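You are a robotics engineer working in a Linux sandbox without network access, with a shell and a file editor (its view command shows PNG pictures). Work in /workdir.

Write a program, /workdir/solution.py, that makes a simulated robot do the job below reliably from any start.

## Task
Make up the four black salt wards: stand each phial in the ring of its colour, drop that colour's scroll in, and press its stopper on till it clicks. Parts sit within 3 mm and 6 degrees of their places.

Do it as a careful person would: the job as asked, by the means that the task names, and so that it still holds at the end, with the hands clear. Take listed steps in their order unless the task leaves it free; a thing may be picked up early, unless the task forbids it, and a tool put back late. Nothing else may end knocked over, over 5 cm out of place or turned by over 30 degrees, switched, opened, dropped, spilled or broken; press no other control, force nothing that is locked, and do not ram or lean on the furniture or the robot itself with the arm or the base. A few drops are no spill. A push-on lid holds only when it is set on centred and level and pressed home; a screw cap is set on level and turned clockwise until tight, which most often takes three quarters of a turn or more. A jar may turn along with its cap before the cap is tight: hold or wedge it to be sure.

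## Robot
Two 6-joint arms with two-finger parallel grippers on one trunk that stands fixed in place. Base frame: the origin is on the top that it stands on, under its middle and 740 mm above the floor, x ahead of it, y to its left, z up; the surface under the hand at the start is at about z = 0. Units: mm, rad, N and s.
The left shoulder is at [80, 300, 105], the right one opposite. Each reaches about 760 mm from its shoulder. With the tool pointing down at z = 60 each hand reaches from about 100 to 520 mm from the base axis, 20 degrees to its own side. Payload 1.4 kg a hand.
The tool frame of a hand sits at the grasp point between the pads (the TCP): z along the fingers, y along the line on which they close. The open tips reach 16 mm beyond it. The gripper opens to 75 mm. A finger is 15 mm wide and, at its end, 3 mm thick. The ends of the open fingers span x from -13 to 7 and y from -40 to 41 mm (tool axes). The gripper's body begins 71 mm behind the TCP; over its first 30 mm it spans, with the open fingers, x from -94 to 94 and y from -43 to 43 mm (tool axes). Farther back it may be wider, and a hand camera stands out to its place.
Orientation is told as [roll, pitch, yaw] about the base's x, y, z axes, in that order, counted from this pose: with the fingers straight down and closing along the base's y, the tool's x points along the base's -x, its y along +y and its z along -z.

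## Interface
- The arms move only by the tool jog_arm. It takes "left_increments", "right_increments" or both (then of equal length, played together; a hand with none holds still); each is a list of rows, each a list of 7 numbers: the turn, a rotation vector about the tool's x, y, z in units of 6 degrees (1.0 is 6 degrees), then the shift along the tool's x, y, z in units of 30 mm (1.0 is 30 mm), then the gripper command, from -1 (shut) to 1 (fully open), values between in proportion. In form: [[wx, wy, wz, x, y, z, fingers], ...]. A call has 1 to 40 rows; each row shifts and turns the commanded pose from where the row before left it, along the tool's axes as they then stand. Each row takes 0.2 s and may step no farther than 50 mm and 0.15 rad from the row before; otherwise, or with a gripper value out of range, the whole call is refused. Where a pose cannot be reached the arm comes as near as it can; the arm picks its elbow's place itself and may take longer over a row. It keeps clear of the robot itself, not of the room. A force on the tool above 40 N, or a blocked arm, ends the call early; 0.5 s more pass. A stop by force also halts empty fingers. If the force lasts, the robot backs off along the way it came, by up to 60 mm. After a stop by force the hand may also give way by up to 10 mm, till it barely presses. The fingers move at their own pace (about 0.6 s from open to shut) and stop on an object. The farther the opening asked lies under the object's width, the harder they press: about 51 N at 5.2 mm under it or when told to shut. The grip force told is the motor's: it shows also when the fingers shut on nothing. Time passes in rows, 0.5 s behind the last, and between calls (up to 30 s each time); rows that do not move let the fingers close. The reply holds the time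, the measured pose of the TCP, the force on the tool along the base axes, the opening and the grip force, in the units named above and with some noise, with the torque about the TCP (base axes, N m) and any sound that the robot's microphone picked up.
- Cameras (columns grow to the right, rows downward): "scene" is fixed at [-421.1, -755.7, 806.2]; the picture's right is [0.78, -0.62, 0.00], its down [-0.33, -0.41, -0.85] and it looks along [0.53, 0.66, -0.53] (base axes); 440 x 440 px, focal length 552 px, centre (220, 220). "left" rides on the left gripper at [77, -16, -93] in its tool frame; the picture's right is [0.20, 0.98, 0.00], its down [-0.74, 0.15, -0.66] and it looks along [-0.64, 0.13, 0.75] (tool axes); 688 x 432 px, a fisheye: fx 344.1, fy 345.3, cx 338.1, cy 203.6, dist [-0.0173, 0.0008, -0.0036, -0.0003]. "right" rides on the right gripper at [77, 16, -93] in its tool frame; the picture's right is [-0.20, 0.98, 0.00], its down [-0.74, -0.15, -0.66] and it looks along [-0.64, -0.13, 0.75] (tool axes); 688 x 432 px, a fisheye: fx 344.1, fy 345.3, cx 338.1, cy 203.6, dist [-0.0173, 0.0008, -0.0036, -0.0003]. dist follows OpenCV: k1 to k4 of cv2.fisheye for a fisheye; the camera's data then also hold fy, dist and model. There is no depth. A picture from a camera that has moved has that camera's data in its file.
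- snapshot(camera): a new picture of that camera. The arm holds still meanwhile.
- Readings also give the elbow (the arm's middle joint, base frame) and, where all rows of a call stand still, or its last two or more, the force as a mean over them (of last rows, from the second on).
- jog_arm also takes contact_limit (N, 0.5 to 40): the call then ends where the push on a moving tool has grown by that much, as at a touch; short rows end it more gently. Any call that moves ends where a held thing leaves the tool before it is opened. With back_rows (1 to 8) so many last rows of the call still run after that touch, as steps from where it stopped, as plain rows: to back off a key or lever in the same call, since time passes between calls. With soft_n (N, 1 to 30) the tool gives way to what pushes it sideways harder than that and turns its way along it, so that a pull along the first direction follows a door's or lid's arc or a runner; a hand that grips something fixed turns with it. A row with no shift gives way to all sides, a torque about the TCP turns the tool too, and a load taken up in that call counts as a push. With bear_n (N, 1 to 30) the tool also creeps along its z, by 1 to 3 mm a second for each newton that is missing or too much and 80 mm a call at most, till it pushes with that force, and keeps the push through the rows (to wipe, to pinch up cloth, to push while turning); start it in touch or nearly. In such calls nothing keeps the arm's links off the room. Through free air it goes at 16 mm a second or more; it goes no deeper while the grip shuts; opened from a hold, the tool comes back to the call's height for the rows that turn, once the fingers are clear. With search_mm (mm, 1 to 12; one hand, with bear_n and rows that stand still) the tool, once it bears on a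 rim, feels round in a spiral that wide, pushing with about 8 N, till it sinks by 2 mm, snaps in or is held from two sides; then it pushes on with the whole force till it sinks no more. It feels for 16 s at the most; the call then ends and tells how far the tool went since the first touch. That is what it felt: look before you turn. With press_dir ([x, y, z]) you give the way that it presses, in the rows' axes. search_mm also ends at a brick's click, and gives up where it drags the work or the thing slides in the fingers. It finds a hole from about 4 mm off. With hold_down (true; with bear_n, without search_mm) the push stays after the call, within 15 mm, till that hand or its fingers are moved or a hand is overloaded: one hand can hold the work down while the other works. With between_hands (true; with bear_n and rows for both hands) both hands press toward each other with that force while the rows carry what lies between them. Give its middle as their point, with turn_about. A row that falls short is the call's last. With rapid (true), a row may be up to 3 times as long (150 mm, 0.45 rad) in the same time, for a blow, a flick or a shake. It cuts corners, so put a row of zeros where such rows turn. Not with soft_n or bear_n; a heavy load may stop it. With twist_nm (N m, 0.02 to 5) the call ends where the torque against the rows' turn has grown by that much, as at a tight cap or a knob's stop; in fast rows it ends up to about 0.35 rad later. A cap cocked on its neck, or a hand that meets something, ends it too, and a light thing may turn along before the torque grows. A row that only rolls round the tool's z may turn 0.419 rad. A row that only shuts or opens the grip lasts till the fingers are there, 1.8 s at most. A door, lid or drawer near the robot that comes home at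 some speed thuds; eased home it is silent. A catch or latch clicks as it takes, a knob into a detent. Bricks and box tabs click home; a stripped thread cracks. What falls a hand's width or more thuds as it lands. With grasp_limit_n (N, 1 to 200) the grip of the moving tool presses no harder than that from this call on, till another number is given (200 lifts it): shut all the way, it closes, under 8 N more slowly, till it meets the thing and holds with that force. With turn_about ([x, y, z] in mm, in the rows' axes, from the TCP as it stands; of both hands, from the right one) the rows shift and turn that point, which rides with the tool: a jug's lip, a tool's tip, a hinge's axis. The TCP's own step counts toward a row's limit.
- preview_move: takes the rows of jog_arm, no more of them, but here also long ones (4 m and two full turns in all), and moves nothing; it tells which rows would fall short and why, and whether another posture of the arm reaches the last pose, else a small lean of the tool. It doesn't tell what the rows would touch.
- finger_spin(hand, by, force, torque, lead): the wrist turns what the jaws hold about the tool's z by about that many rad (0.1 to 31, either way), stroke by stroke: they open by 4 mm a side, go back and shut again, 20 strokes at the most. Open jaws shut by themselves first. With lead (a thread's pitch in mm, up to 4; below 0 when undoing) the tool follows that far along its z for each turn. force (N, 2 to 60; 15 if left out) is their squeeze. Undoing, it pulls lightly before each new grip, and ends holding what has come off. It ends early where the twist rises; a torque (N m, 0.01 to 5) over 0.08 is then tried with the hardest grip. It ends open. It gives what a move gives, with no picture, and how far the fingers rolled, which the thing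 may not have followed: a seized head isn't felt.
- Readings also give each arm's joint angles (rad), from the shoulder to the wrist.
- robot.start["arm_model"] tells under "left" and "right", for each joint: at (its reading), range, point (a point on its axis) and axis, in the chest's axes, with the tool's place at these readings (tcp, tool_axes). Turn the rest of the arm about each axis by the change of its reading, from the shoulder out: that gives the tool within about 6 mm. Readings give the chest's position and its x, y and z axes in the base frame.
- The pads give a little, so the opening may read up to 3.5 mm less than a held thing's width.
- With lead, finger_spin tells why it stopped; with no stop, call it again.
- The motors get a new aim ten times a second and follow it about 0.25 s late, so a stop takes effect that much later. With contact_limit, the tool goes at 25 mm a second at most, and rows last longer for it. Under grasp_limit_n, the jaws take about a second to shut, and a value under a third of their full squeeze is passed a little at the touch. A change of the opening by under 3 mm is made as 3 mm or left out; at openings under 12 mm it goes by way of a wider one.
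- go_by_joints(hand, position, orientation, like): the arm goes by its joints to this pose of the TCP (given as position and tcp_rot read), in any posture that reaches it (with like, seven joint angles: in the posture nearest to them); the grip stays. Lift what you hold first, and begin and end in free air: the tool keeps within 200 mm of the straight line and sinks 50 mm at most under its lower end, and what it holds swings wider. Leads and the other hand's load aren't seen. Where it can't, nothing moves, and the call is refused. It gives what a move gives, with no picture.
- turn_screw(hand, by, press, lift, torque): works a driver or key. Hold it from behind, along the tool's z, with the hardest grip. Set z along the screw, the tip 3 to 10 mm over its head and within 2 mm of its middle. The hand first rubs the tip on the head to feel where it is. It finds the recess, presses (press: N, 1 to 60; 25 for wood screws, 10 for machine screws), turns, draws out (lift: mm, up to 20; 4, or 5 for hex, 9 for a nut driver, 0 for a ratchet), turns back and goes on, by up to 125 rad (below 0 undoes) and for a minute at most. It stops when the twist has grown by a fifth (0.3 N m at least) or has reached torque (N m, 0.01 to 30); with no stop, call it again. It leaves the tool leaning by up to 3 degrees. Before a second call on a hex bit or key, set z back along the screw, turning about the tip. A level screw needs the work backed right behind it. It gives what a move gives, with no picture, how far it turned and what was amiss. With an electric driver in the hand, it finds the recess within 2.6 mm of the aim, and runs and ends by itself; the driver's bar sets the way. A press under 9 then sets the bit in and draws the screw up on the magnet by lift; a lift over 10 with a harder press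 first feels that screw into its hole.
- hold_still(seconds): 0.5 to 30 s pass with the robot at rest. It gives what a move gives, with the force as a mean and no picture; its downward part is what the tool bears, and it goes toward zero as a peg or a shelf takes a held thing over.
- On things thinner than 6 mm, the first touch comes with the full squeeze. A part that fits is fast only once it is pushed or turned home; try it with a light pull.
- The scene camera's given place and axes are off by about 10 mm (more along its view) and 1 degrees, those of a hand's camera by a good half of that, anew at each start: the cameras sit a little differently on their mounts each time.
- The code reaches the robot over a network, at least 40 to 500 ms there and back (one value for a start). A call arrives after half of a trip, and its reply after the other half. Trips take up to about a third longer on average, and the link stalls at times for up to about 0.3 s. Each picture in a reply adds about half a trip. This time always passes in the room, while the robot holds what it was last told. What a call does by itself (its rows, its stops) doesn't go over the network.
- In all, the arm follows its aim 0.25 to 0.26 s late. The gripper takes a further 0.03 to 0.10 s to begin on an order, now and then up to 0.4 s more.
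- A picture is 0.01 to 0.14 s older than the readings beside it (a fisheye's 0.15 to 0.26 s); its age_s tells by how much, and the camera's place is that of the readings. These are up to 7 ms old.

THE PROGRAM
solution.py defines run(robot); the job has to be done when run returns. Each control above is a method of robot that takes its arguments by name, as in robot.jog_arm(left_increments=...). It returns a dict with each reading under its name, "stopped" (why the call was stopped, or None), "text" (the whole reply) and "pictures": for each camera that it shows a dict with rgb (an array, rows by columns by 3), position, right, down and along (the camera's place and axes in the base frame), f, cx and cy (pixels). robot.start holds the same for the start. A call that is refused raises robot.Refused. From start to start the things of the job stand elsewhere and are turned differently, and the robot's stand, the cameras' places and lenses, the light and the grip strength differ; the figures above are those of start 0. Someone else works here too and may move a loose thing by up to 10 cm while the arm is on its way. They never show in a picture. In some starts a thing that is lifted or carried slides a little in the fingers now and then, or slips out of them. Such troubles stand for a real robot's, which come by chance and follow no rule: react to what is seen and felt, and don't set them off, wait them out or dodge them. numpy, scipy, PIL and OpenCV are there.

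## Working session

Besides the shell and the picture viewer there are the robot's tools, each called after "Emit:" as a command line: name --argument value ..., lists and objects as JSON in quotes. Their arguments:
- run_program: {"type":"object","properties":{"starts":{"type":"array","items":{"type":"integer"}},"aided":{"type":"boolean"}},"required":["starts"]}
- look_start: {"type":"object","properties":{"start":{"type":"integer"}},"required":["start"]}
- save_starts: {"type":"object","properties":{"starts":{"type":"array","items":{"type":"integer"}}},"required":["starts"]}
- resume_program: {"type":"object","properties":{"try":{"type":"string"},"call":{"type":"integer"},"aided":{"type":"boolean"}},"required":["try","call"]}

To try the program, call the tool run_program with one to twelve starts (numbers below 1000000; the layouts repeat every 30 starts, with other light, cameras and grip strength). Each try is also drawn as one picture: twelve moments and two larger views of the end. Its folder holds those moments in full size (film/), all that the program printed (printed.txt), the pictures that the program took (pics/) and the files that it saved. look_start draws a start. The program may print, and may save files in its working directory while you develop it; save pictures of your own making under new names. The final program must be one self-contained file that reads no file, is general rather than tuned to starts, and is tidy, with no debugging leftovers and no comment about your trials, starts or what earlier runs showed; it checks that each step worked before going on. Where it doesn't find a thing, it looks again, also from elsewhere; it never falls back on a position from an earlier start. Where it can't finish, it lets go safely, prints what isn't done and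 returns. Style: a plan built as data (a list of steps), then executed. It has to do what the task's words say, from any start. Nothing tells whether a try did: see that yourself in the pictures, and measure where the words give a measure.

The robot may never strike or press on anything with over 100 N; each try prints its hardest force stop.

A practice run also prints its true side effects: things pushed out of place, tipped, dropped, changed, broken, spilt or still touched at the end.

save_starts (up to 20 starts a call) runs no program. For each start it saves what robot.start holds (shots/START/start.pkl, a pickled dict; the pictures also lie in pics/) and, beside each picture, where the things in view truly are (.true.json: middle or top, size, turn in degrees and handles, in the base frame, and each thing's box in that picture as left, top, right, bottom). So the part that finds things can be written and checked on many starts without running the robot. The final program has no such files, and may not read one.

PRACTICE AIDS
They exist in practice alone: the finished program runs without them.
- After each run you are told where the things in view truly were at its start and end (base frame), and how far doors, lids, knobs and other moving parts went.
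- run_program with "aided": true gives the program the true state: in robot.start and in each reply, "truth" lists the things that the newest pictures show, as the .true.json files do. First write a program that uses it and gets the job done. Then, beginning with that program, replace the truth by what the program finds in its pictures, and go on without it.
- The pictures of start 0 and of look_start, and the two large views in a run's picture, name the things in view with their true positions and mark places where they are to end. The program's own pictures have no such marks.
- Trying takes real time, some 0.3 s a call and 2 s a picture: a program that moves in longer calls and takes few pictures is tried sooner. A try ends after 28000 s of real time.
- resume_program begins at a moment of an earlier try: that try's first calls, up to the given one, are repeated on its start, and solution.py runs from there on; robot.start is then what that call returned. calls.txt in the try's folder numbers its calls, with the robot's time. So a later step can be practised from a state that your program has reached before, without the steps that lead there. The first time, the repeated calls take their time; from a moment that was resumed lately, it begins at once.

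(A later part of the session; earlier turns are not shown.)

```bash
cd /workdir; cat src/g_world.py src/h_space.py
```

```text
# ---------------------------------------------------------------- what lies on the table

def postures(kind, tilt):
    """The axes of a part that lies with this tilt."""
    turns = np.arange(0, np.pi if kind == "scroll" else 2 * np.pi, 20 * DEG)
    return np.cos(tilt * DEG) * UP + np.sin(tilt * DEG) * bearing(turns if tilt < 180 else turns[:1])


def on_ray(view, pixel, kind, colour, floor, axis=UP):
    """A part resting on this floor whose colour shows at this pixel; None if that is off the table."""
    ray, patch = view.rays(pixel), PATCHES[kind][0].height * axis
    reach = (floor + rest_height(kind, axis) + patch[2] - view.eye[2]) / min(ray[2], -1e-3)
    return Thing.resting(kind, colour, view.eye + reach * ray - patch, floor, axis) if 0 < reach < 520 else None


def support(thing, witnesses):
    """How well a thing's colour matches some pictures, and the thing moved to where they show it."""
    for _ in range(3):
        verdicts = [view.overlap(thing, clear) for view, clear in witnesses]
        shifts = [shift for match, share, shift in verdicts if share > 0.6 and match > 0.05]
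        shift = np.median(shifts, 0) if shifts else np.zeros(3)
        if np.linalg.norm(shift) < 0.7:
            break
        thing = thing.carried(frame(position=shift))
    return sum(match * share for match, share, _ in verdicts) / (sum(share for _, share, _ in verdicts) + 0.1), thing


def sharpness(thing, witnesses):
    """How much of a thing's outline these pictures show as edges."""
    shares = np.array([view.overlap(thing, clear)[1] for view, clear in witnesses])
    sightings = [view.measure(thing, clear, (4, 2.5, 2), (2, 2, 2, 0.08, 0.08)) for view, clear in witnesses]
    return shares @ [sighting.quality if sighting else 0 for sighting in sightings] / (shares.sum() + 0.1)


def distinct(guesses, count):
    """The best guesses, each (score, thing, ...), that differ in their place."""
    kept = []
    for guess in sorted(guesses, key=lambda guess: -guess[0]):
        if all(np.linalg.norm(guess[1].centre - other[1].centre) > 8 for other in kept):
            kept.append(guess)
    return kept[:count]


class World:
    """The parts' poses, kept up to date from every picture."""

    def __init__(self, arms):
        self.arms = arms
        self.things, self.boxes, self.leaflet = {}, {}, None
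        self.views, self.sightings, self.last_seen = [], [], {}

    @property
    def left_limit(self):
        """How far to the left the room is known to be free."""
        board = self.boxes.get("phial board")
        return max(self.arms[0].chain.base[1] + 110, board.pose[1, 3] + board.size[1] / 2 + 100 if board else 0)

    @property
    def riders(self):
        """The rings, and the parts that stand in the holder."""
        return [thing for thing in self.things.values() if thing.kind == "ring" or self.floor_at(thing.centre) == HOLDER[2]]

    def holder_stays(self):
        """Whether the last two pictures confirm any part of the holder."""
        return any(sighting.view in self.views[-2:] and sighting.thing in self.riders for sighting in self.sightings)

    def others(self, thing):
        return [other for other in self.things.values() if other.key != thing.key] + list(self.boxes.values())

    def forget(self, key):
        if key in self.things:
            self.last_seen[key] = self.things.pop(key).centre

    def floor_at(self, place, margin=0):
        """The height of what lies under a place, with the boxes grown by the margin."""
        return max([0] + [box.size[2] for box in self.boxes.values() if box.footprint(place) < margin])

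    def floor_for(self, kind, place, margin=0):
        """The height at which a part stands there; phials stand in sockets."""
        floor = self.floor_at(place, margin)
        if kind == "phial" and floor == HOLDER[2]:
            return HOLDER_SEAT
        return BOARD_SEAT if kind == "phial" and floor == BOARD_TOP else floor

    def fit_holder(self):
        """Enter the holder, from the rings on its top; tells whether they are all known."""
        rings = np.array([thing.centre for thing in self.things.values() if thing.kind == "ring"])
        if len(rings) == len(COLOURS):
            x, y, _ = np.linalg.svd(rings - rings.mean(0))[2][0]
            self.boxes["holder"] = Box(frame(turn(np.arctan2(y, x) * UP), rings.mean(0) * [1, 1, 0.5]), HOLDER)
        return "holder" in self.boxes

    def carry_along(self, riders):
        """Enter parts that have moved as one body, once two of them have been found again."""
        pairs = [(old.centre, self.things[old.key].centre) for old in riders if old.key in self.things]
        if len(pairs) > 1:
            (first, first_now), (last, last_now) = pairs[0], pairs[-1]
            if abs(np.linalg.norm(last - first) - np.linalg.norm(last_now - first_now)) < 4:
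                rotation = turn(angle_about(UP, last - first, last_now - first_now) * UP)
                motion = frame(rotation, (first_now - rotation @ first) * [1, 1, 0])
                for old in riders:
                    self.things.setdefault(old.key, Thing(*old.key, apply(motion, old.centre)))

    def rough_sightings(self, view):
        """Upright parts that one picture shows by their shape alone, before the arms are calibrated."""
        clear = view.open
        for colour in COLOURS:
            for pixel, area in view.blobs(colour):
                guesses = []
                for kind in BODIES:
                    floor = np.mean(FLOORS[kind])
                    thing = on_ray(view, pixel, kind, colour, floor)
                    if thing is None or view.overlap(thing, clear)[1] < 0.9 or (kind != "ring" and view.on_paper(pixel, area)):
                        continue
                    scale = np.sqrt(view.render(thing, PATCHES[kind][0])[1].sum() / area)
                    if 0.85 < scale < 1.25:
                        thing.state = np.r_[view.eye + (thing.centre - view.eye) * scale, UP]
                        thing.state[:3] += view.overlap(thing, clear)[2]
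                        guesses.append((view.overlap(thing, clear)[0], thing))
                score, thing = max(guesses, key=lambda guess: guess[0], default=(0, None))
                sighting = view.measure(thing, clear, (4, 3, 2), (8, 8, 8, 0.06, 0.06)) if score > 0.7 else None
                if sighting:
                    yield sighting

    def calibrate(self):
        """A first fit of the arms' errors, from parts that several pictures agree on."""
        for view in self.views:
            view.place()
        rough, agreed = [s for view in self.views for s in self.rough_sightings(view)], []
        for kind, colour in itertools.product(BODIES, COLOURS):
            same = [s for s in rough if (s.thing.kind, s.thing.colour) == (kind, colour)]
            groups = [[t for t in same if np.linalg.norm(t.thing.centre - s.thing.centre) < 45] for s in same]
            group = max(groups, key=len, default=[])
            if len(group) > 1:
                thing = Thing.resting(kind, colour, np.median([s.thing.centre for s in group], 0), np.mean(FLOORS[kind]))
                thing.spread[2] += np.ptp(FLOORS[kind])
                agreed += [replace(s, thing=thing) for s in group]
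        for tolerance in (60, 20, 8, 4) if agreed else ():
            adjust(self.arms, agreed, 2, tolerance)
        for view in self.views:
            view.place()
        return agreed  # DBG

    def seeds(self, kind, colour, views):
        """Each patch of the part's colour that nothing else accounts for: an upright guess, the view and the pixel."""
        known = [thing for thing in self.things.values() if thing.colour == colour]
        floors = {*FLOORS[kind], *(self.floor_for(kind, box.pose[:3, 3]) for box in self.boxes.values() if kind != "ring")}
        for view in views:
            taken = [np.float32(view.pixels(thing.silhouette(view.eye))) for thing in known]
            for (pixel, area), floor in itertools.product(view.blobs(shade(kind, colour)), floors):
                thing = on_ray(view, pixel, kind, colour, floor)
                if thing is None or any(cv2.pointPolygonTest(shape, pixel, False) > 0 for shape in taken):
                    continue
                if kind != "ring" and all(floor != self.floor_for(kind, thing.centre, margin) for margin in (-20, 20)):
                    continue
                printed = self.leaflet and self.leaflet.distance(np.linspace(view.eye, thing.centre, 40)).min() < -12
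                if not printed and 0.1 < area / max(view.render(thing, PATCHES[kind][0])[1].sum(), 1) < 1.7:
                    yield thing, view, pixel

    def find(self, kind, colour, views, tilted):
        """The pose of a part that fits these pictures best, and how well it fits."""
        guesses, tried = [], []
        for seed, origin, pixel in self.seeds(kind, colour, views):
            if all(np.linalg.norm(seed.centre - place) > 6 for place in tried):
                tried.append(seed.centre)
                facing = [view for view in views if sample(view.open, view.pixels(seed.centre))]
                facing.sort(key=lambda view: np.linalg.norm(view.eye - seed.centre))
                witnesses = [(view, view.clear(seed, self.others(seed))) for view in facing[:6]]
                guesses.append((*support(seed, witnesses), witnesses, origin, pixel))
        finalists = upright = distinct(guesses, 4)
        for tilt in TILTS[kind] if tilted else ():
            guesses = []
            for (_, seed, witnesses, origin, pixel), axis in itertools.product(upright, postures(kind, tilt)):
                thing = Thing.resting(kind, colour, seed.centre, seed.floor, axis)
                if kind == "phial":
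                    thing = on_ray(origin, pixel, kind, colour, self.floor_at(seed.centre), axis) or thing
                guesses.append((*support(thing, witnesses), witnesses))
            finalists = finalists + distinct(guesses, 2)
        verdicts = [((match + sharpness(thing, witnesses)) / 2, thing) for match, thing, witnesses, *_ in finalists if match > 0.3]
        return max(verdicts, key=lambda verdict: verdict[0], default=(0, None))

    def search(self, views, wanted, least=0.45):
        """Enter those of the wanted parts that these pictures show, the plainest first."""
        for tilted, enough in ((False, 0.78), (True, least)):
            for colour in COLOURS:
                while missing := [kind for kind in BODIES if (kind, colour) in wanted - self.things.keys()]:
                    guesses = [self.find(kind, colour, views, tilted) for kind in missing]
                    score, thing = max(guesses, key=lambda guess: guess[0])
                    if score < enough:
                        break
                    self.things[thing.key] = thing
                    self.sightings += [sighting for view in views if (sighting := self.sight(view, thing))] if self.sightings else []
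                    thing.score = score  # DBG
                    log("   found", thing, round(score, 2), thing.state.round(2))  # DBG
        if self.sightings:
            adjust(self.arms, self.sightings)

    def sight(self, view, thing):
        """The thing as this picture shows it, if it is about where it should be."""
        if np.linalg.norm(thing.centre - view.eye) > 450 or unit(thing.centre - view.eye) @ view.pose[:3, 2] < 0.5:
            return None
        clear = view.clear(thing, self.others(thing))
        if view.overlap(thing, clear)[1] < 0.15:
            mouth_near = thing.kind == "phial" and np.linalg.norm(thing.centre + 50 * thing.axis - view.eye) < 220
            for any_edge in (False, True) if mouth_near else ():
                sighting = view.measure(thing, clear, (4, 2, 2), (2, 2, 0.3, 0.01, 0.01), any_edge)
                if sighting and sighting.quality > 0.5:
                    return sighting
            return None
        match, moved = support(thing, [(view, clear)])
        for guess in (thing, moved) if match > 0.2 else ():
            sighting = view.measure(guess, clear, (4, 2.5, 2))
            if sighting:
                return replace(sighting, thing=thing)
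        return None

    def refit(self):
        """Measure every part anew in every picture so far."""
        sightings = [self.sight(view, thing) for view in self.views for thing in self.things.values()]
        self.sightings = [sighting for sighting in sightings if sighting]
        adjust(self.arms, self.sightings, 3)

    def observe(self, view):
        """Take in a new picture; returns the keys of the parts that it confirms."""
        self.views.append(view)
        fresh = [sighting for thing in self.things.values() if (sighting := self.sight(view, thing))]
        self.sightings += fresh
        adjust(self.arms, self.sightings)
        log("   view", len(self.views) - 1, " ".join(f"{s.thing.colour[0]}{s.thing.kind[:2]}:{s.misfit:.0f}" for s in fresh), (view.slack / DEG).round(2))  # DBG
        self.sightings = [sighting for sighting in self.sightings if sighting.view is not view or sighting.misfit < 8]
        return {sighting.thing.key for sighting in fresh if sighting.misfit < 8}

    def shows(self, view, thing):
        """Whether a picture shows the thing's colour where it should be; None if it doesn't show that place."""
        match, share, shift = view.overlap(thing, view.clear(thing, self.others(thing)))
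        log("   shows", thing, round(match, 2), round(share, 2), shift.round(1))  # DBG
        return None if share < 0.25 else match > 0.3
# ---------------------------------------------------------------- free space

@dataclass
class Box:
    pose: np.ndarray
    size: np.ndarray
    colour = None

    def distance(self, points):
        beyond = abs((points - self.pose[:3, 3]) @ self.pose[:3, :3]) - self.size / 2
        return np.linalg.norm(np.maximum(beyond, 0), axis=-1) + np.minimum(beyond.max(-1), 0)

    def footprint(self, points):
        """The level distance from the box, below zero over it."""
        return Box(self.pose, self.size + 1e4 * UP).distance(points)

    def hides(self, thing, eye):
        beside = self.footprint(thing.centre) > 0 and thing.floor < self.size[2] - 5
        return beside and self.distance(np.linspace(eye, thing.centre * [1, 1, 0], 60)).min() < 5

    def silhouette(self, _):
        corners = np.array([[1, 1, 1], [1, -1, 1], [-1, -1, 1], [-1, 1, 1], [1, 1, 1]]) * self.size / 2
        return subdivide(apply(self.pose, corners), [30] * 4)[:, 0]


@dataclass
class Rod:
    centre: np.ndarray
    axis: np.ndarray
    radius: float
    length: float

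    @classmethod
    def round(cls, thing):
        radii, heights = np.transpose(BODIES[thing.kind])
        return cls(thing.centre + thing.axis * (heights.min() + heights.max()) / 2, thing.axis, radii.max(), np.ptp(heights))

    def distance(self, points):
        offset = points - self.centre
        along = offset @ self.axis
        out = np.sqrt(np.maximum((offset ** 2).sum(-1) - along ** 2, 0)) - self.radius
        over = abs(along) - self.length / 2
        return np.hypot(np.maximum(out, 0), np.maximum(over, 0)) + np.minimum(np.maximum(out, over), 0)

    def balls(self):
        reach = max(self.length / 2 - 0.6 * self.radius, 0)
        heights = np.linspace(-reach, reach, int(2 * reach / self.radius) + 2)
        return np.array([[*(self.centre + height * self.axis), self.radius] for height in heights])


TRUNK = Rod(400 * UP, UP, 55, 800)
LINK = 50


def hand_balls(width):
    """Balls (x, y, z, radius) that fill the gripper and its camera, in the tool frame."""
    balls = []
    for z, radius in ((14.6, 1.5), (10.5, 2), (5.5, 2.4), (-0.5, 2.9), (-8, 3.6), (-17, 5), (-29, 7.5), (-44, 11)):
        near, far = 6.3 - radius, -5.4 - 0.9 * (15.6 - z) + 1.3 * radius
        for x in np.linspace(near, far, int((near - far) / max(2 * radius, 6)) + 2):
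            balls += [[x, side * (width / 2 + radius), z, radius] for side in (1, -1)]
    reach = max(30, width / 2 + 12)
    balls += [[x, y, -57, 17] for x in (-80, -56, -32, -8) for y in (-reach, 0, reach)]
    balls += [[-44, 0, -95, 36], [-44, 0, -135, 40], [10, 0, -130, 14], [38, 0, -122, 14], [80, 12, -98, 21], [80, -12, -98, 21]]
    return np.array(balls)


def arm_balls(arm, q, width, load=None):
    """The middles and radii of balls that fill an arm and its load, for an array of joint angles."""
    balls = hand_balls(width) if load is None else np.vstack([hand_balls(width), Rod.round(load).balls()])
    joints = arm.chain.forward(q)[1]
    links = [joints[:, k] + share * (joints[:, k + 1] - joints[:, k]) for k in (1, 2) for share in (0.25, 0.5, 0.75, 1)]
    links = np.stack(links + [joints[:, 4], joints[:, 5]], 1)
    return np.hstack([apply(arm.true_tool(q, 0), balls[:, :3]), links]), np.r_[balls[:, 3], np.full(links.shape[1], LINK)]


def mosaic(views, height):
    """A grid on a level plane, and its colours as the logarithms of red over green and of green over blue."""
    grid = np.stack(np.meshgrid(np.arange(60, 720, 3.0), np.arange(-750, 690, 3.0), [height], indexing="ij"), -1)[:, :, 0]
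    layers = []
    for view in views:
        pixels = np.float32(view.pixels(grid))
        level = np.log(cv2.remap(view.image, pixels, None, cv2.INTER_LINEAR) + np.float32(6))
        unseen = (sample(view.open, pixels) == 0) | (np.linalg.norm(grid - view.eye, axis=-1) > 560)
        layers.append(np.where(unseen[..., None], np.nan, level[..., :2] - level[..., 1:]))
    layers = np.sort(layers, 0)
    middle = np.maximum(np.isfinite(layers).sum(0, keepdims=True) - 1, 0) // 2
    return grid, *np.moveaxis(np.take_along_axis(layers, middle, 0)[0], -1, 0)


def best_fit(layer, grid, template, yaws):
    """Where a template, a function of the offset from its middle, fits a map best, and how well."""
    steps = np.arange(-75, 76) * (grid[1, 0, 0] - grid[0, 0, 0])
    offsets = np.stack(np.meshgrid(steps, steps, [0], indexing="ij"), -1)[:, :, 0]
    fits = []
    for yaw in yaws:
        kernel = np.float32(template(offsets @ turn(yaw * UP)))
        match = cv2.filter2D(np.float32(layer), -1, kernel / kernel[kernel > 0].sum(), borderType=cv2.BORDER_CONSTANT)
        fits.append((match.max(), frame(turn(yaw * UP), grid.reshape(-1, 3)[match.argmax()])))
    return max(fits, key=lambda fit: fit[0])


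def border(distance):
    return np.clip(-distance / 2, -1, 1) * (abs(distance) < 10)


def find_boards(views):
    """The pale boards on the brown table, as far as the pictures show them."""
    grid, redness, yellowness = mosaic(views, BOARD_TOP)
    pale = np.nan_to_num(np.clip((np.nanmedian(redness[yellowness > 0.25]) - redness) / 0.12, 0, 1)) * (yellowness > 0.17)
    found = {}
    for name, size in BOARDS.items():
        score, pose = best_fit(pale, grid, lambda p: border(Box(np.eye(4), size).footprint(p)), np.arange(0, 180, 1.5) * DEG)
        if score > 0.3:
            found[name] = Box(shifted(pose, -UP * size[2] / 2), size)
            pale *= found[name].distance(grid) > 6
    return found


def find_leaflet(views, boxes):
    """The leaflet's sloping front, by the line where the table gives way to paper."""
    grid, redness, yellowness = mosaic(views, 0)
    paper = np.nan_to_num(np.clip((0.22 - yellowness) / 0.06, -1, 1))
    for box in boxes:
        paper *= box.distance(grid) > 15

    def front(p):
        return (border(-p[..., 0]) + 0.15 * (abs(p[..., 0] - 45) < 45)) * (abs(p[..., 1]) < LEAFLET[1] / 2)

    score, pose = best_fit(paper, grid, front, np.arange(-30, 30) * DEG)
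    middle = frame(turn([0, LEAFLET_LEAN, 0])) @ frame(position=LEAFLET * [0.5, 0, 0.5])
    return Box(pose @ middle, LEAFLET) if score > 0.3 else None
```

```bash
cd /workdir; cat src/i_arm.py src/j_plan.py
```

```text
# ---------------------------------------------------------------- moving an arm

class Setback(Exception):
    """Something did not go as planned."""


class Arm(ArmModel):
    """Moves an arm to true poses, in spite of its joints' softness and friction."""

    STIFFNESS = np.array([80, 80, 80, 10, 10, 10])
    FRICTION = np.array([0.22, 0.4, 0.33, 0.2, 0.25, 0.25]) * DEG
    STILL = 0.05 * DEG
    TOUCH = 8.0

    def __init__(self, robot, hand):
        super().__init__(hand, robot.start)
        self.robot, self.command, self.opening = robot, self.reading, self.width
        self.lead, self.slack = np.zeros((2, 6))
        self.sounds = ""

    @property
    def tool(self):
        return self.true_tool(self.q, self.ways, self.slack)

    @property
    def overhang(self):
        """About how far the load hangs below the fingertips."""
        return 2 * np.linalg.norm(self.load.centre) + 10 if self.load else 0

    def send(self, poses, **options):
        """Command these poses of the tool, in rows that aren't too long."""
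        rows = []
        for start, end in itertools.pairwise([self.command, *poses]):
            for pose in between(start, end, 35, 0.13):
                step, start = np.linalg.inv(start) @ pose, pose
                rows.append((pose, [*rotvec(step[:3, :3]) / (6 * DEG), *step[:3, 3] / 30, min(self.opening / 37.5 - 1, 1)]))
        for batch in itertools.batched(rows, 40):
            reply = self.robot.jog_arm(**{f"{self.hand}_increments": np.array([row for _, row in batch]).tolist()}, **options)
            self.note(reply)
            self.command, self.sounds = batch[-1][0], self.sounds + str(reply.get("heard", ""))
            if "reach" in reply["text"] or "heard" in reply["text"] or reply["stopped"]: log("   TEXT", [l[:170] for l in reply["text"].splitlines() if not l.startswith(("left_", "right_", "chest", "head ", "t:")) and "joints allow" not in l])  # DBG
            if reply["stopped"] or ("out of reach" in reply["text"] and self.force < self.TOUCH):
                self.command, self.lead = self.reading, np.zeros(6)
                raise Setback(f"the {self.hand} arm stopped short: {reply['stopped'] or 'out of reach'}")

    def follow(self, path, touching=False):
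        """Move through these joint readings, leading each joint by what its friction holds back."""
        commands, anchor = [], self.q
        for q in [*path, path[-1]]:
            moved = abs(q - anchor) > self.STILL
            self.lead, anchor = np.where(moved, np.sign(q - anchor), self.lead), np.where(moved, q, anchor)
            commands.append(q + self.lead * self.FRICTION)
        self.send(self.chain.forward(np.array(commands))[0])
        if not touching:
            if self.force > self.TOUCH and np.linalg.norm((self.reading - self.command)[:3, 3]) > 14:
                raise Setback(f"something is in the {self.hand} arm's way")
            # Count the remaining error towards the command, so that the next move makes up for it.
            self.command = self.chain.forward(commands[-1] + 0.6 * (self.q - path[-1]))[0]

    def line(self, start, end, pace=10):
        """Joint readings along the straight way between two true poses, so many mm a row."""
        path = self.joints_for(between(start, end, pace, 0.06), self.ways, self.slack)
        if self.chain.slack(path).min() < 0:
            raise Setback(f"a move is beyond the {self.hand} arm's reach")
        return path

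    def move(self, pose, pace=10, touching=False):
        """Move the tool straight to a true pose."""
        path = self.line(self.tool, pose, pace)
        ways = np.where(abs(path - self.q) > self.STILL, np.sign(path - self.q), self.ways)
        self.follow(path - self.errors[2] * (ways - self.ways), touching)

    def miss(self, pose):
        """How far the lower end of the load, or else the tool, is from where this pose has it."""
        point = self.load.centre - self.load.axis * rest_height(self.load.kind, UP) if self.load else np.zeros(3)
        return apply(self.tool, point) - apply(pose, point)

    def settle(self, pose, tolerance):
        """Come down to a true pose with a run-up in every joint, again and again until it is met."""
        for _ in range(7):
            if np.linalg.norm(self.miss(pose) * [1, 1, 0.25]) < tolerance:
                break
            end, above = self.joints_for(np.array([pose, shifted(pose, 7 * UP)]), self.ways, self.slack)
            if self.chain.slack(np.array([end, above])).min() < 0:
                raise Setback(f"a move is beyond the {self.hand} arm's reach")
            run_up = above - end
            run_up[[0, 4, 5]] = -0.7 * DEG
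            end -= self.errors[2] * (-np.sign(run_up) - self.ways)
            self.follow(end + np.array([1, 1, 0.75, 0.5, 0.25, 0])[:, None] * run_up)
            log("      miss", (self.miss(pose) @ turn(self.chain.azimuth(pose[:3, 3]) * UP)).round(1))  # DBG

    def bear(self, q, force):
        """Press the load straight down with this force, from these joint readings."""
        tool, points, axes = self.chain.forward(q + self.errors[0])
        torques = np.cross(axes, apply(tool, self.load.centre) - points) @ UP * -force / 1000
        start = self.chain.inverse(self.command[None])[0]
        path = np.linspace(start, q + self.lead * self.FRICTION + torques / self.STIFFNESS, 7)[1:]
        if self.chain.slack(path).min() < 0:
            raise Setback(f"the {self.hand} arm cannot press here")
        self.send(self.chain.forward(np.vstack([path, path[-1:]]))[0])

    def grip(self, opening, force=200):
        self.opening = opening
        self.send([self.command], grasp_limit_n=force)

    def snapshot(self):
        return View(self.robot.snapshot(camera=self.hand)["pictures"][self.hand], self)

    def polar(self, azimuth, radius, height, lean, spin=0):
        """The joint angles for a tool pose given round this arm's waist, in mm and degrees."""
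        place = self.chain.base + radius * bearing(azimuth * DEG) + height * UP
        return self.chain.inverse(frame(attitude((azimuth + spin) * DEG, lean * DEG), place)[None])[0]

    def joint_line(self, corners):
        """Rows of joint angles along straight lines between these."""
        path = []
        for start, end in itertools.pairwise(corners):
            tools = self.chain.forward(np.linspace(start, end, 9))[0]
            length = np.linalg.norm(np.diff(tools[:, :3, 3], axis=0), axis=1).max() * 8
            angle = np.linalg.norm(rotvec(tools[1:, :3, :3] @ np.swapaxes(tools[:-1, :3, :3], 1, 2)), axis=1).max() * 8
            path += list(np.linspace(start, end, int(max(length / 28, angle / 0.1, abs(end - start).max() / 0.1)) + 2)[1:])
# ---------------------------------------------------------------- choosing grasps and ways

@dataclass
class Grip:
    """How a kind of part is held: where along its axis, how far along the fingers, how hard, and from how far."""
    height: float
    depth: float
    force: float
    rise: float


GRIPS = {"phial": Grip(25, 7, 30, 50), "scroll": Grip(14, 7, 12, 35), "stopper": Grip(0.5, 10, 200, 35)}
LEANS, HEADINGS = np.arange(-180, 180, 5) * DEG, np.arange(0, 360, 12) * DEG
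DETOURS = [(25, 0), (60, 0), (100, 0), (25, 40), (60, 50), (100, 70), (70, 120), (130, 130), (0, 80)]
HOP_COST = 5.0


def diameter(kind):
    return 2 * max(radius for radius, _ in BODIES[kind])


def open_width(kind):
    return diameter(kind) + 18


def backed(poses, by):
    return poses @ frame(position=-by * UP)


def grasp_poses(thing, axes):
    """Tool poses with these axes that hold the thing, with the fingertips off its floor."""
    grip = GRIPS[thing.kind]
    poses = frame(axes, thing.centre + grip.height * thing.axis - grip.depth * axes[..., 2])
    tips = np.array(list(itertools.product(FINGER_OUTLINE[1:3, 0], np.array([-0.5, 0.5]) * open_width(thing.kind), [16])))
    poses[..., 2, 3] += np.maximum(thing.floor + 2.5 - apply(poses, tips)[..., 2].min(-1), 0)
    return poses


def holding_poses(load, target, axes):
    """Tool poses, as near to these axes as may be, that bring the load to the target."""
    axes = align(axes @ load.axis, target.axis) @ axes
    return frame(axes, target.centre - axes @ load.centre)


@dataclass
class Hop:
    """One pick and place: the arm, its grasp, where the part is to go and whether that is its goal."""
    arm: Arm
    thing: Thing
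    grasp: np.ndarray
    target: Thing
    final: bool
    cost: float


class Planner:
    def __init__(self, world):
        self.world = world
        self.tried = []

    def clearances(self, arm, q, width, ignored=(), load=None, alone=False):
        """For each row of joint angles, the least room round the arm; the fingertips may come nearer to floors."""
        world = self.world
        middles, radii = arm_balls(arm, q, width, load)
        floors = np.min([middles[..., 2], *(box.distance(middles) for box in world.boxes.values())], 0)
        room = [np.where(radii < 4, 4 * floors - 3 * radii, floors)]
        room += [Rod.round(thing).distance(middles) for thing in world.things.values()
                 if thing.kind != "ring" and thing.key not in ignored]
        room += [world.leaflet.distance(middles) + 3] if world.leaflet else []
        room += [world.left_limit - middles[..., 1] + 15, TRUNK.distance(middles)]
        upper_arm = np.linalg.norm(middles[:, :, None] - middles[:, None, radii == LINK][:, :, :4], axis=-1).min(-1) - 40
        pedestal = Rod(arm.chain.base + 55 * UP, UP, 66, 130).distance(middles)
        room += [np.where(radii == LINK, np.inf, np.minimum(upper_arm, pedestal))]
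        if not alone:
            other = world.arms[1 - world.arms.index(arm)]
            centres, sizes = arm_balls(other, other.q[None], other.width)
            bulk = cKDTree(np.vstack([centres[0, sizes > 15], other.tool[None, :3, 3]]))
            room += [bulk.query(middles, distance_upper_bound=150)[0] - 60]
        return (np.min(room, 0) - radii).min(-1)

    def rate(self, arm, poses, thing):
        """The cost of taking or leaving the thing with each of these tool poses; infinite where that won't do.

        A pose like one that has been tried in vain costs more.
        """
        rise, flat = GRIPS[thing.kind].rise, poses.reshape(-1, 4, 4)
        costs = np.full(len(flat), np.inf)
        ignored = [key for key, other in self.world.things.items() if other.colour == thing.colour
                   and (key == thing.key or np.linalg.norm((other.centre - thing.centre)[:2]) < 10)]
        rows = np.flatnonzero((flat[:, 2, 2] < -0.15) & (abs(flat[:, 2, 1]) < 0.4))
        q = np.array([arm.joints_for(p) for p in (flat[rows], backed(flat[rows], rise), shifted(flat[rows], 0.8 * rise * UP))])
        slack = arm.chain.slack(q).min(0)
        rows, q, slack = rows[slack > 3 * DEG], q[:, slack > 3 * DEG], slack[slack > 3 * DEG]
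        if len(rows):
            room = np.min([self.clearances(arm, part, open_width(thing.kind), ignored, alone=True) for part in q[:2]], 0)
            lean = np.arctan2(-flat[rows, 2, 0], -flat[rows, 2, 2])
            cost = ((lean - 20 * DEG) / (18 * DEG)) ** 2 + (np.maximum(14 - room, 0) / 6) ** 2
            cost += (np.maximum(12 * DEG - slack, 0) / (7 * DEG)) ** 2 + (flat[rows, 2, 1] / 0.2) ** 2
            cost += (((q[0] - arm.ready)[:, 4:] / [50 * DEG, 110 * DEG]) ** 2).sum(1)
            for pose in (pose for hand, key, pose in self.tried if (hand, key) == (arm, thing.key)):
                cost += 2.5 * np.exp(-(((flat[rows] - pose) / [0.5, 0.5, 0.5, 30]) ** 2).sum((1, 2)))
            costs[rows] = np.where(room > 0, cost, np.inf)
        return costs.reshape(poses.shape[:-2])

    def station(self, thing):
        """For each arm and lean to the thing's axis, the cost of its best grasp; also those grasps."""
        poses = grasp_poses(thing, attitude(HEADINGS[None], LEANS[:, None], thing.axis))
        costs = np.array([self.rate(arm, poses, thing) for arm in self.world.arms])
        return costs.min(2), poses[np.arange(len(LEANS)), costs.argmin(2)]

    def free_spots(self, thing, count):
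        """Well spread, roomy places between the boards' middles, or on a board, to set a part down."""
        world = self.world
        ys = [box.pose[1, 3] for box in world.boxes.values()]
        spots = np.array(list(itertools.product(np.arange(200, 480, 15.0), np.arange(min(ys) - 60, max(ys) - 60, 15.0), [0])))
        room = [np.linalg.norm((spots - other.centre)[:, :2], axis=1) - 15 for other in world.things.values() if other.key != thing.key]
        room += [1.5 * abs(box.footprint(spots)) if name == "stopper board" else box.footprint(spots) for name, box in world.boxes.items()]
        room = np.min(room + ([world.leaflet.distance(spots) - 40] if world.leaflet else []), 0)
        chosen = []
        while len(chosen) < count and room.max() > 28:
            chosen.append(spots[room.argmax()])
            room[np.linalg.norm(spots - chosen[-1], axis=1) < 90] = 0
        return [spot + world.floor_at(spot) * UP for spot in chosen]

    def first_hop(self, thing, goal):
        """The first of the hops that bring a part to its goal most easily, by way of free spots if need be."""
        departure, grasps = self.station(thing)
        onward = [(self.station(goal)[0], goal, None)]
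        if (departure + onward[0][0]).min() > HOP_COST + 1:
            axes = [UP] if thing.axis[2] > 0.3 else [UP, *bearing(np.arange(0, 360, 60) * DEG)]
            stops = [Thing.resting(*thing.key, spot, spot[2], axis) for spot in self.free_spots(thing, 5) for axis in axes]
            stations = [self.station(stop) for stop in stops]
            tips = range(-3, 4) if thing.kind == "stopper" else [0]
            for _ in range(2):
                best = np.min([costs for costs, *_ in onward], 0)
                onward = onward[:1] + [(np.roll(costs, tip, 1) + 0.15 * tip ** 2 + (costs + best).min() + HOP_COST, stop, np.roll(poses, tip, 1))
                                       for stop, (costs, poses) in zip(stops, stations) for tip in tips]
        totals = departure + np.array([costs for costs, *_ in onward])
        choice, hand, lean = np.unravel_index(totals.argmin(), totals.shape)
        _, target, poses = onward[choice]
        grasp = grasps[hand, lean]
        if choice:
            target = Thing.resting(*thing.key, target.centre, target.floor, poses[hand, lean, :3, :3] @ grasp[:3, :3].T @ thing.axis)
        log("   hop", thing, HANDS[hand], "lean", round(LEANS[lean] / DEG), "cost", totals.min().round(1), "direct", (departure + onward[0][0]).min().round(1), "to", target.state.round(1))  # DBG
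        return Hop(self.world.arms[hand], thing, grasp, target, choice == 0, totals.min())

    def placings(self, arm, target):
        """The cost of the best tool pose that brings the arm's load to the target, and that pose."""
        pose = holding_poses(arm.load, target, arm.tool[:3, :3])
        axes = turn(np.arange(0, 360, 6)[:, None] * DEG * target.axis) @ pose[:3, :3]
        poses = frame(axes, target.centre - axes @ arm.load.centre)
        costs = self.rate(arm, poses, target)
        return costs.min(), poses[costs.argmin()]

    def placing(self, arm, target):
        cost, pose = self.placings(arm, target)
        if not np.isfinite(cost):
            raise Setback(f"there is no room to put the {target}")
        self.tried.append((arm, target.key, pose))
        return pose

    def refuge(self, arm):
        """The easiest way to leave the arm's load on a free spot."""
        axes = [UP, *bearing(np.arange(0, 360, 45) * DEG)]
        stops = [Thing.resting(*arm.load.key, spot, spot[2], axis) for spot in self.free_spots(arm.load, 8) for axis in axes]
        return min(stops, key=lambda stop: self.placings(arm, stop)[0] + 30 * (not stop.upright))

    def roomy(self, arm, pose, room=15):
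        """Whether the arm reaches this pose with room to spare, once the other arm is out of the way."""
        q = arm.joints_for(pose[None])
        return arm.chain.slack(q)[0] > 3 * DEG and self.clearances(arm, q, arm.opening, load=arm.load, alone=True)[0] > room

    def vantages(self, place):
        """Arms and tool poses from which a camera has a good view of a place, the handiest first."""
        found = []
        for arm, spin in itertools.product(self.world.arms, (0, 45, -45)):
            heading, radius = arm.chain.azimuth(place) + spin * DEG, np.linalg.norm((place - arm.chain.base)[:2])
            for back, height, lean in ((50, 150, 10), (90, 170, 15), (70, 220, 15), (150, 200, 25), (220, 240, 25)):
                pose = frame(attitude(heading, lean * DEG), place * [1, 1, 0] - back * bearing(heading) + (height + arm.overhang) * UP)
                if self.roomy(arm, pose):
                    found.append((np.linalg.norm((pose - arm.tool)[:3, 3]) + radius + back + abs(spin), arm, pose))
                    break
        return [(arm, pose) for _, arm, pose in sorted(found, key=lambda vantage: vantage[0])]

    def route(self, arm, goal):
        """Rows of joint angles that lead to the goal with the most room, by way of raised poses."""
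        def detours(q):
            pose = arm.chain.forward(q)[0]
            inward = -bearing(arm.chain.azimuth(pose[:3, 3]))
            vias = arm.chain.inverse(np.array([shifted(pose, up * UP + pull * inward) for up, pull in DETOURS]))
            return [q, *vias[arm.chain.slack(vias) > 2 * DEG]]

        width = max(arm.width, arm.opening)
        wanted = min(22, *self.clearances(arm, np.array([arm.q, goal]), width, load=arm.load) + 6)
        options = [np.array([arm.q, first, second, goal]) for first in detours(arm.q) for second in detours(goal)]
        options.sort(key=lambda corners: np.linalg.norm(np.diff(arm.chain.forward(corners)[0][:, :3, 3], axis=0), axis=1).sum())
        best = -np.inf, None
        for corners in options:
            path = arm.joint_line(corners)
            fine = np.vstack([path, (path[1:] + path[:-1]) / 2])
            near_ends = np.exp(-np.linalg.norm(arm.chain.forward(fine)[0][:, None, :3, 3] - arm.chain.forward(corners[::3])[0][:, :3, 3], axis=2).min(1) / 25)
            room = (self.clearances(arm, fine, width, load=arm.load) + 12 * near_ends).min()
            if arm.load and arm.load.kind == "phial":
                room = min(room, 25 + (20 - np.arccos(arm.true_tool(path, 0)[:, 2, :3] @ arm.load.axis).max() / DEG))
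            best = max(best, (room, path), key=lambda option: option[0])
            if room > wanted:
                break
        log("   route room", round(best[0], 1), "rows", len(best[1]))  # DBG
        if best[0] < 2:
            raise Setback(f"the {arm.hand} arm finds no free way")
        return best[1]
```

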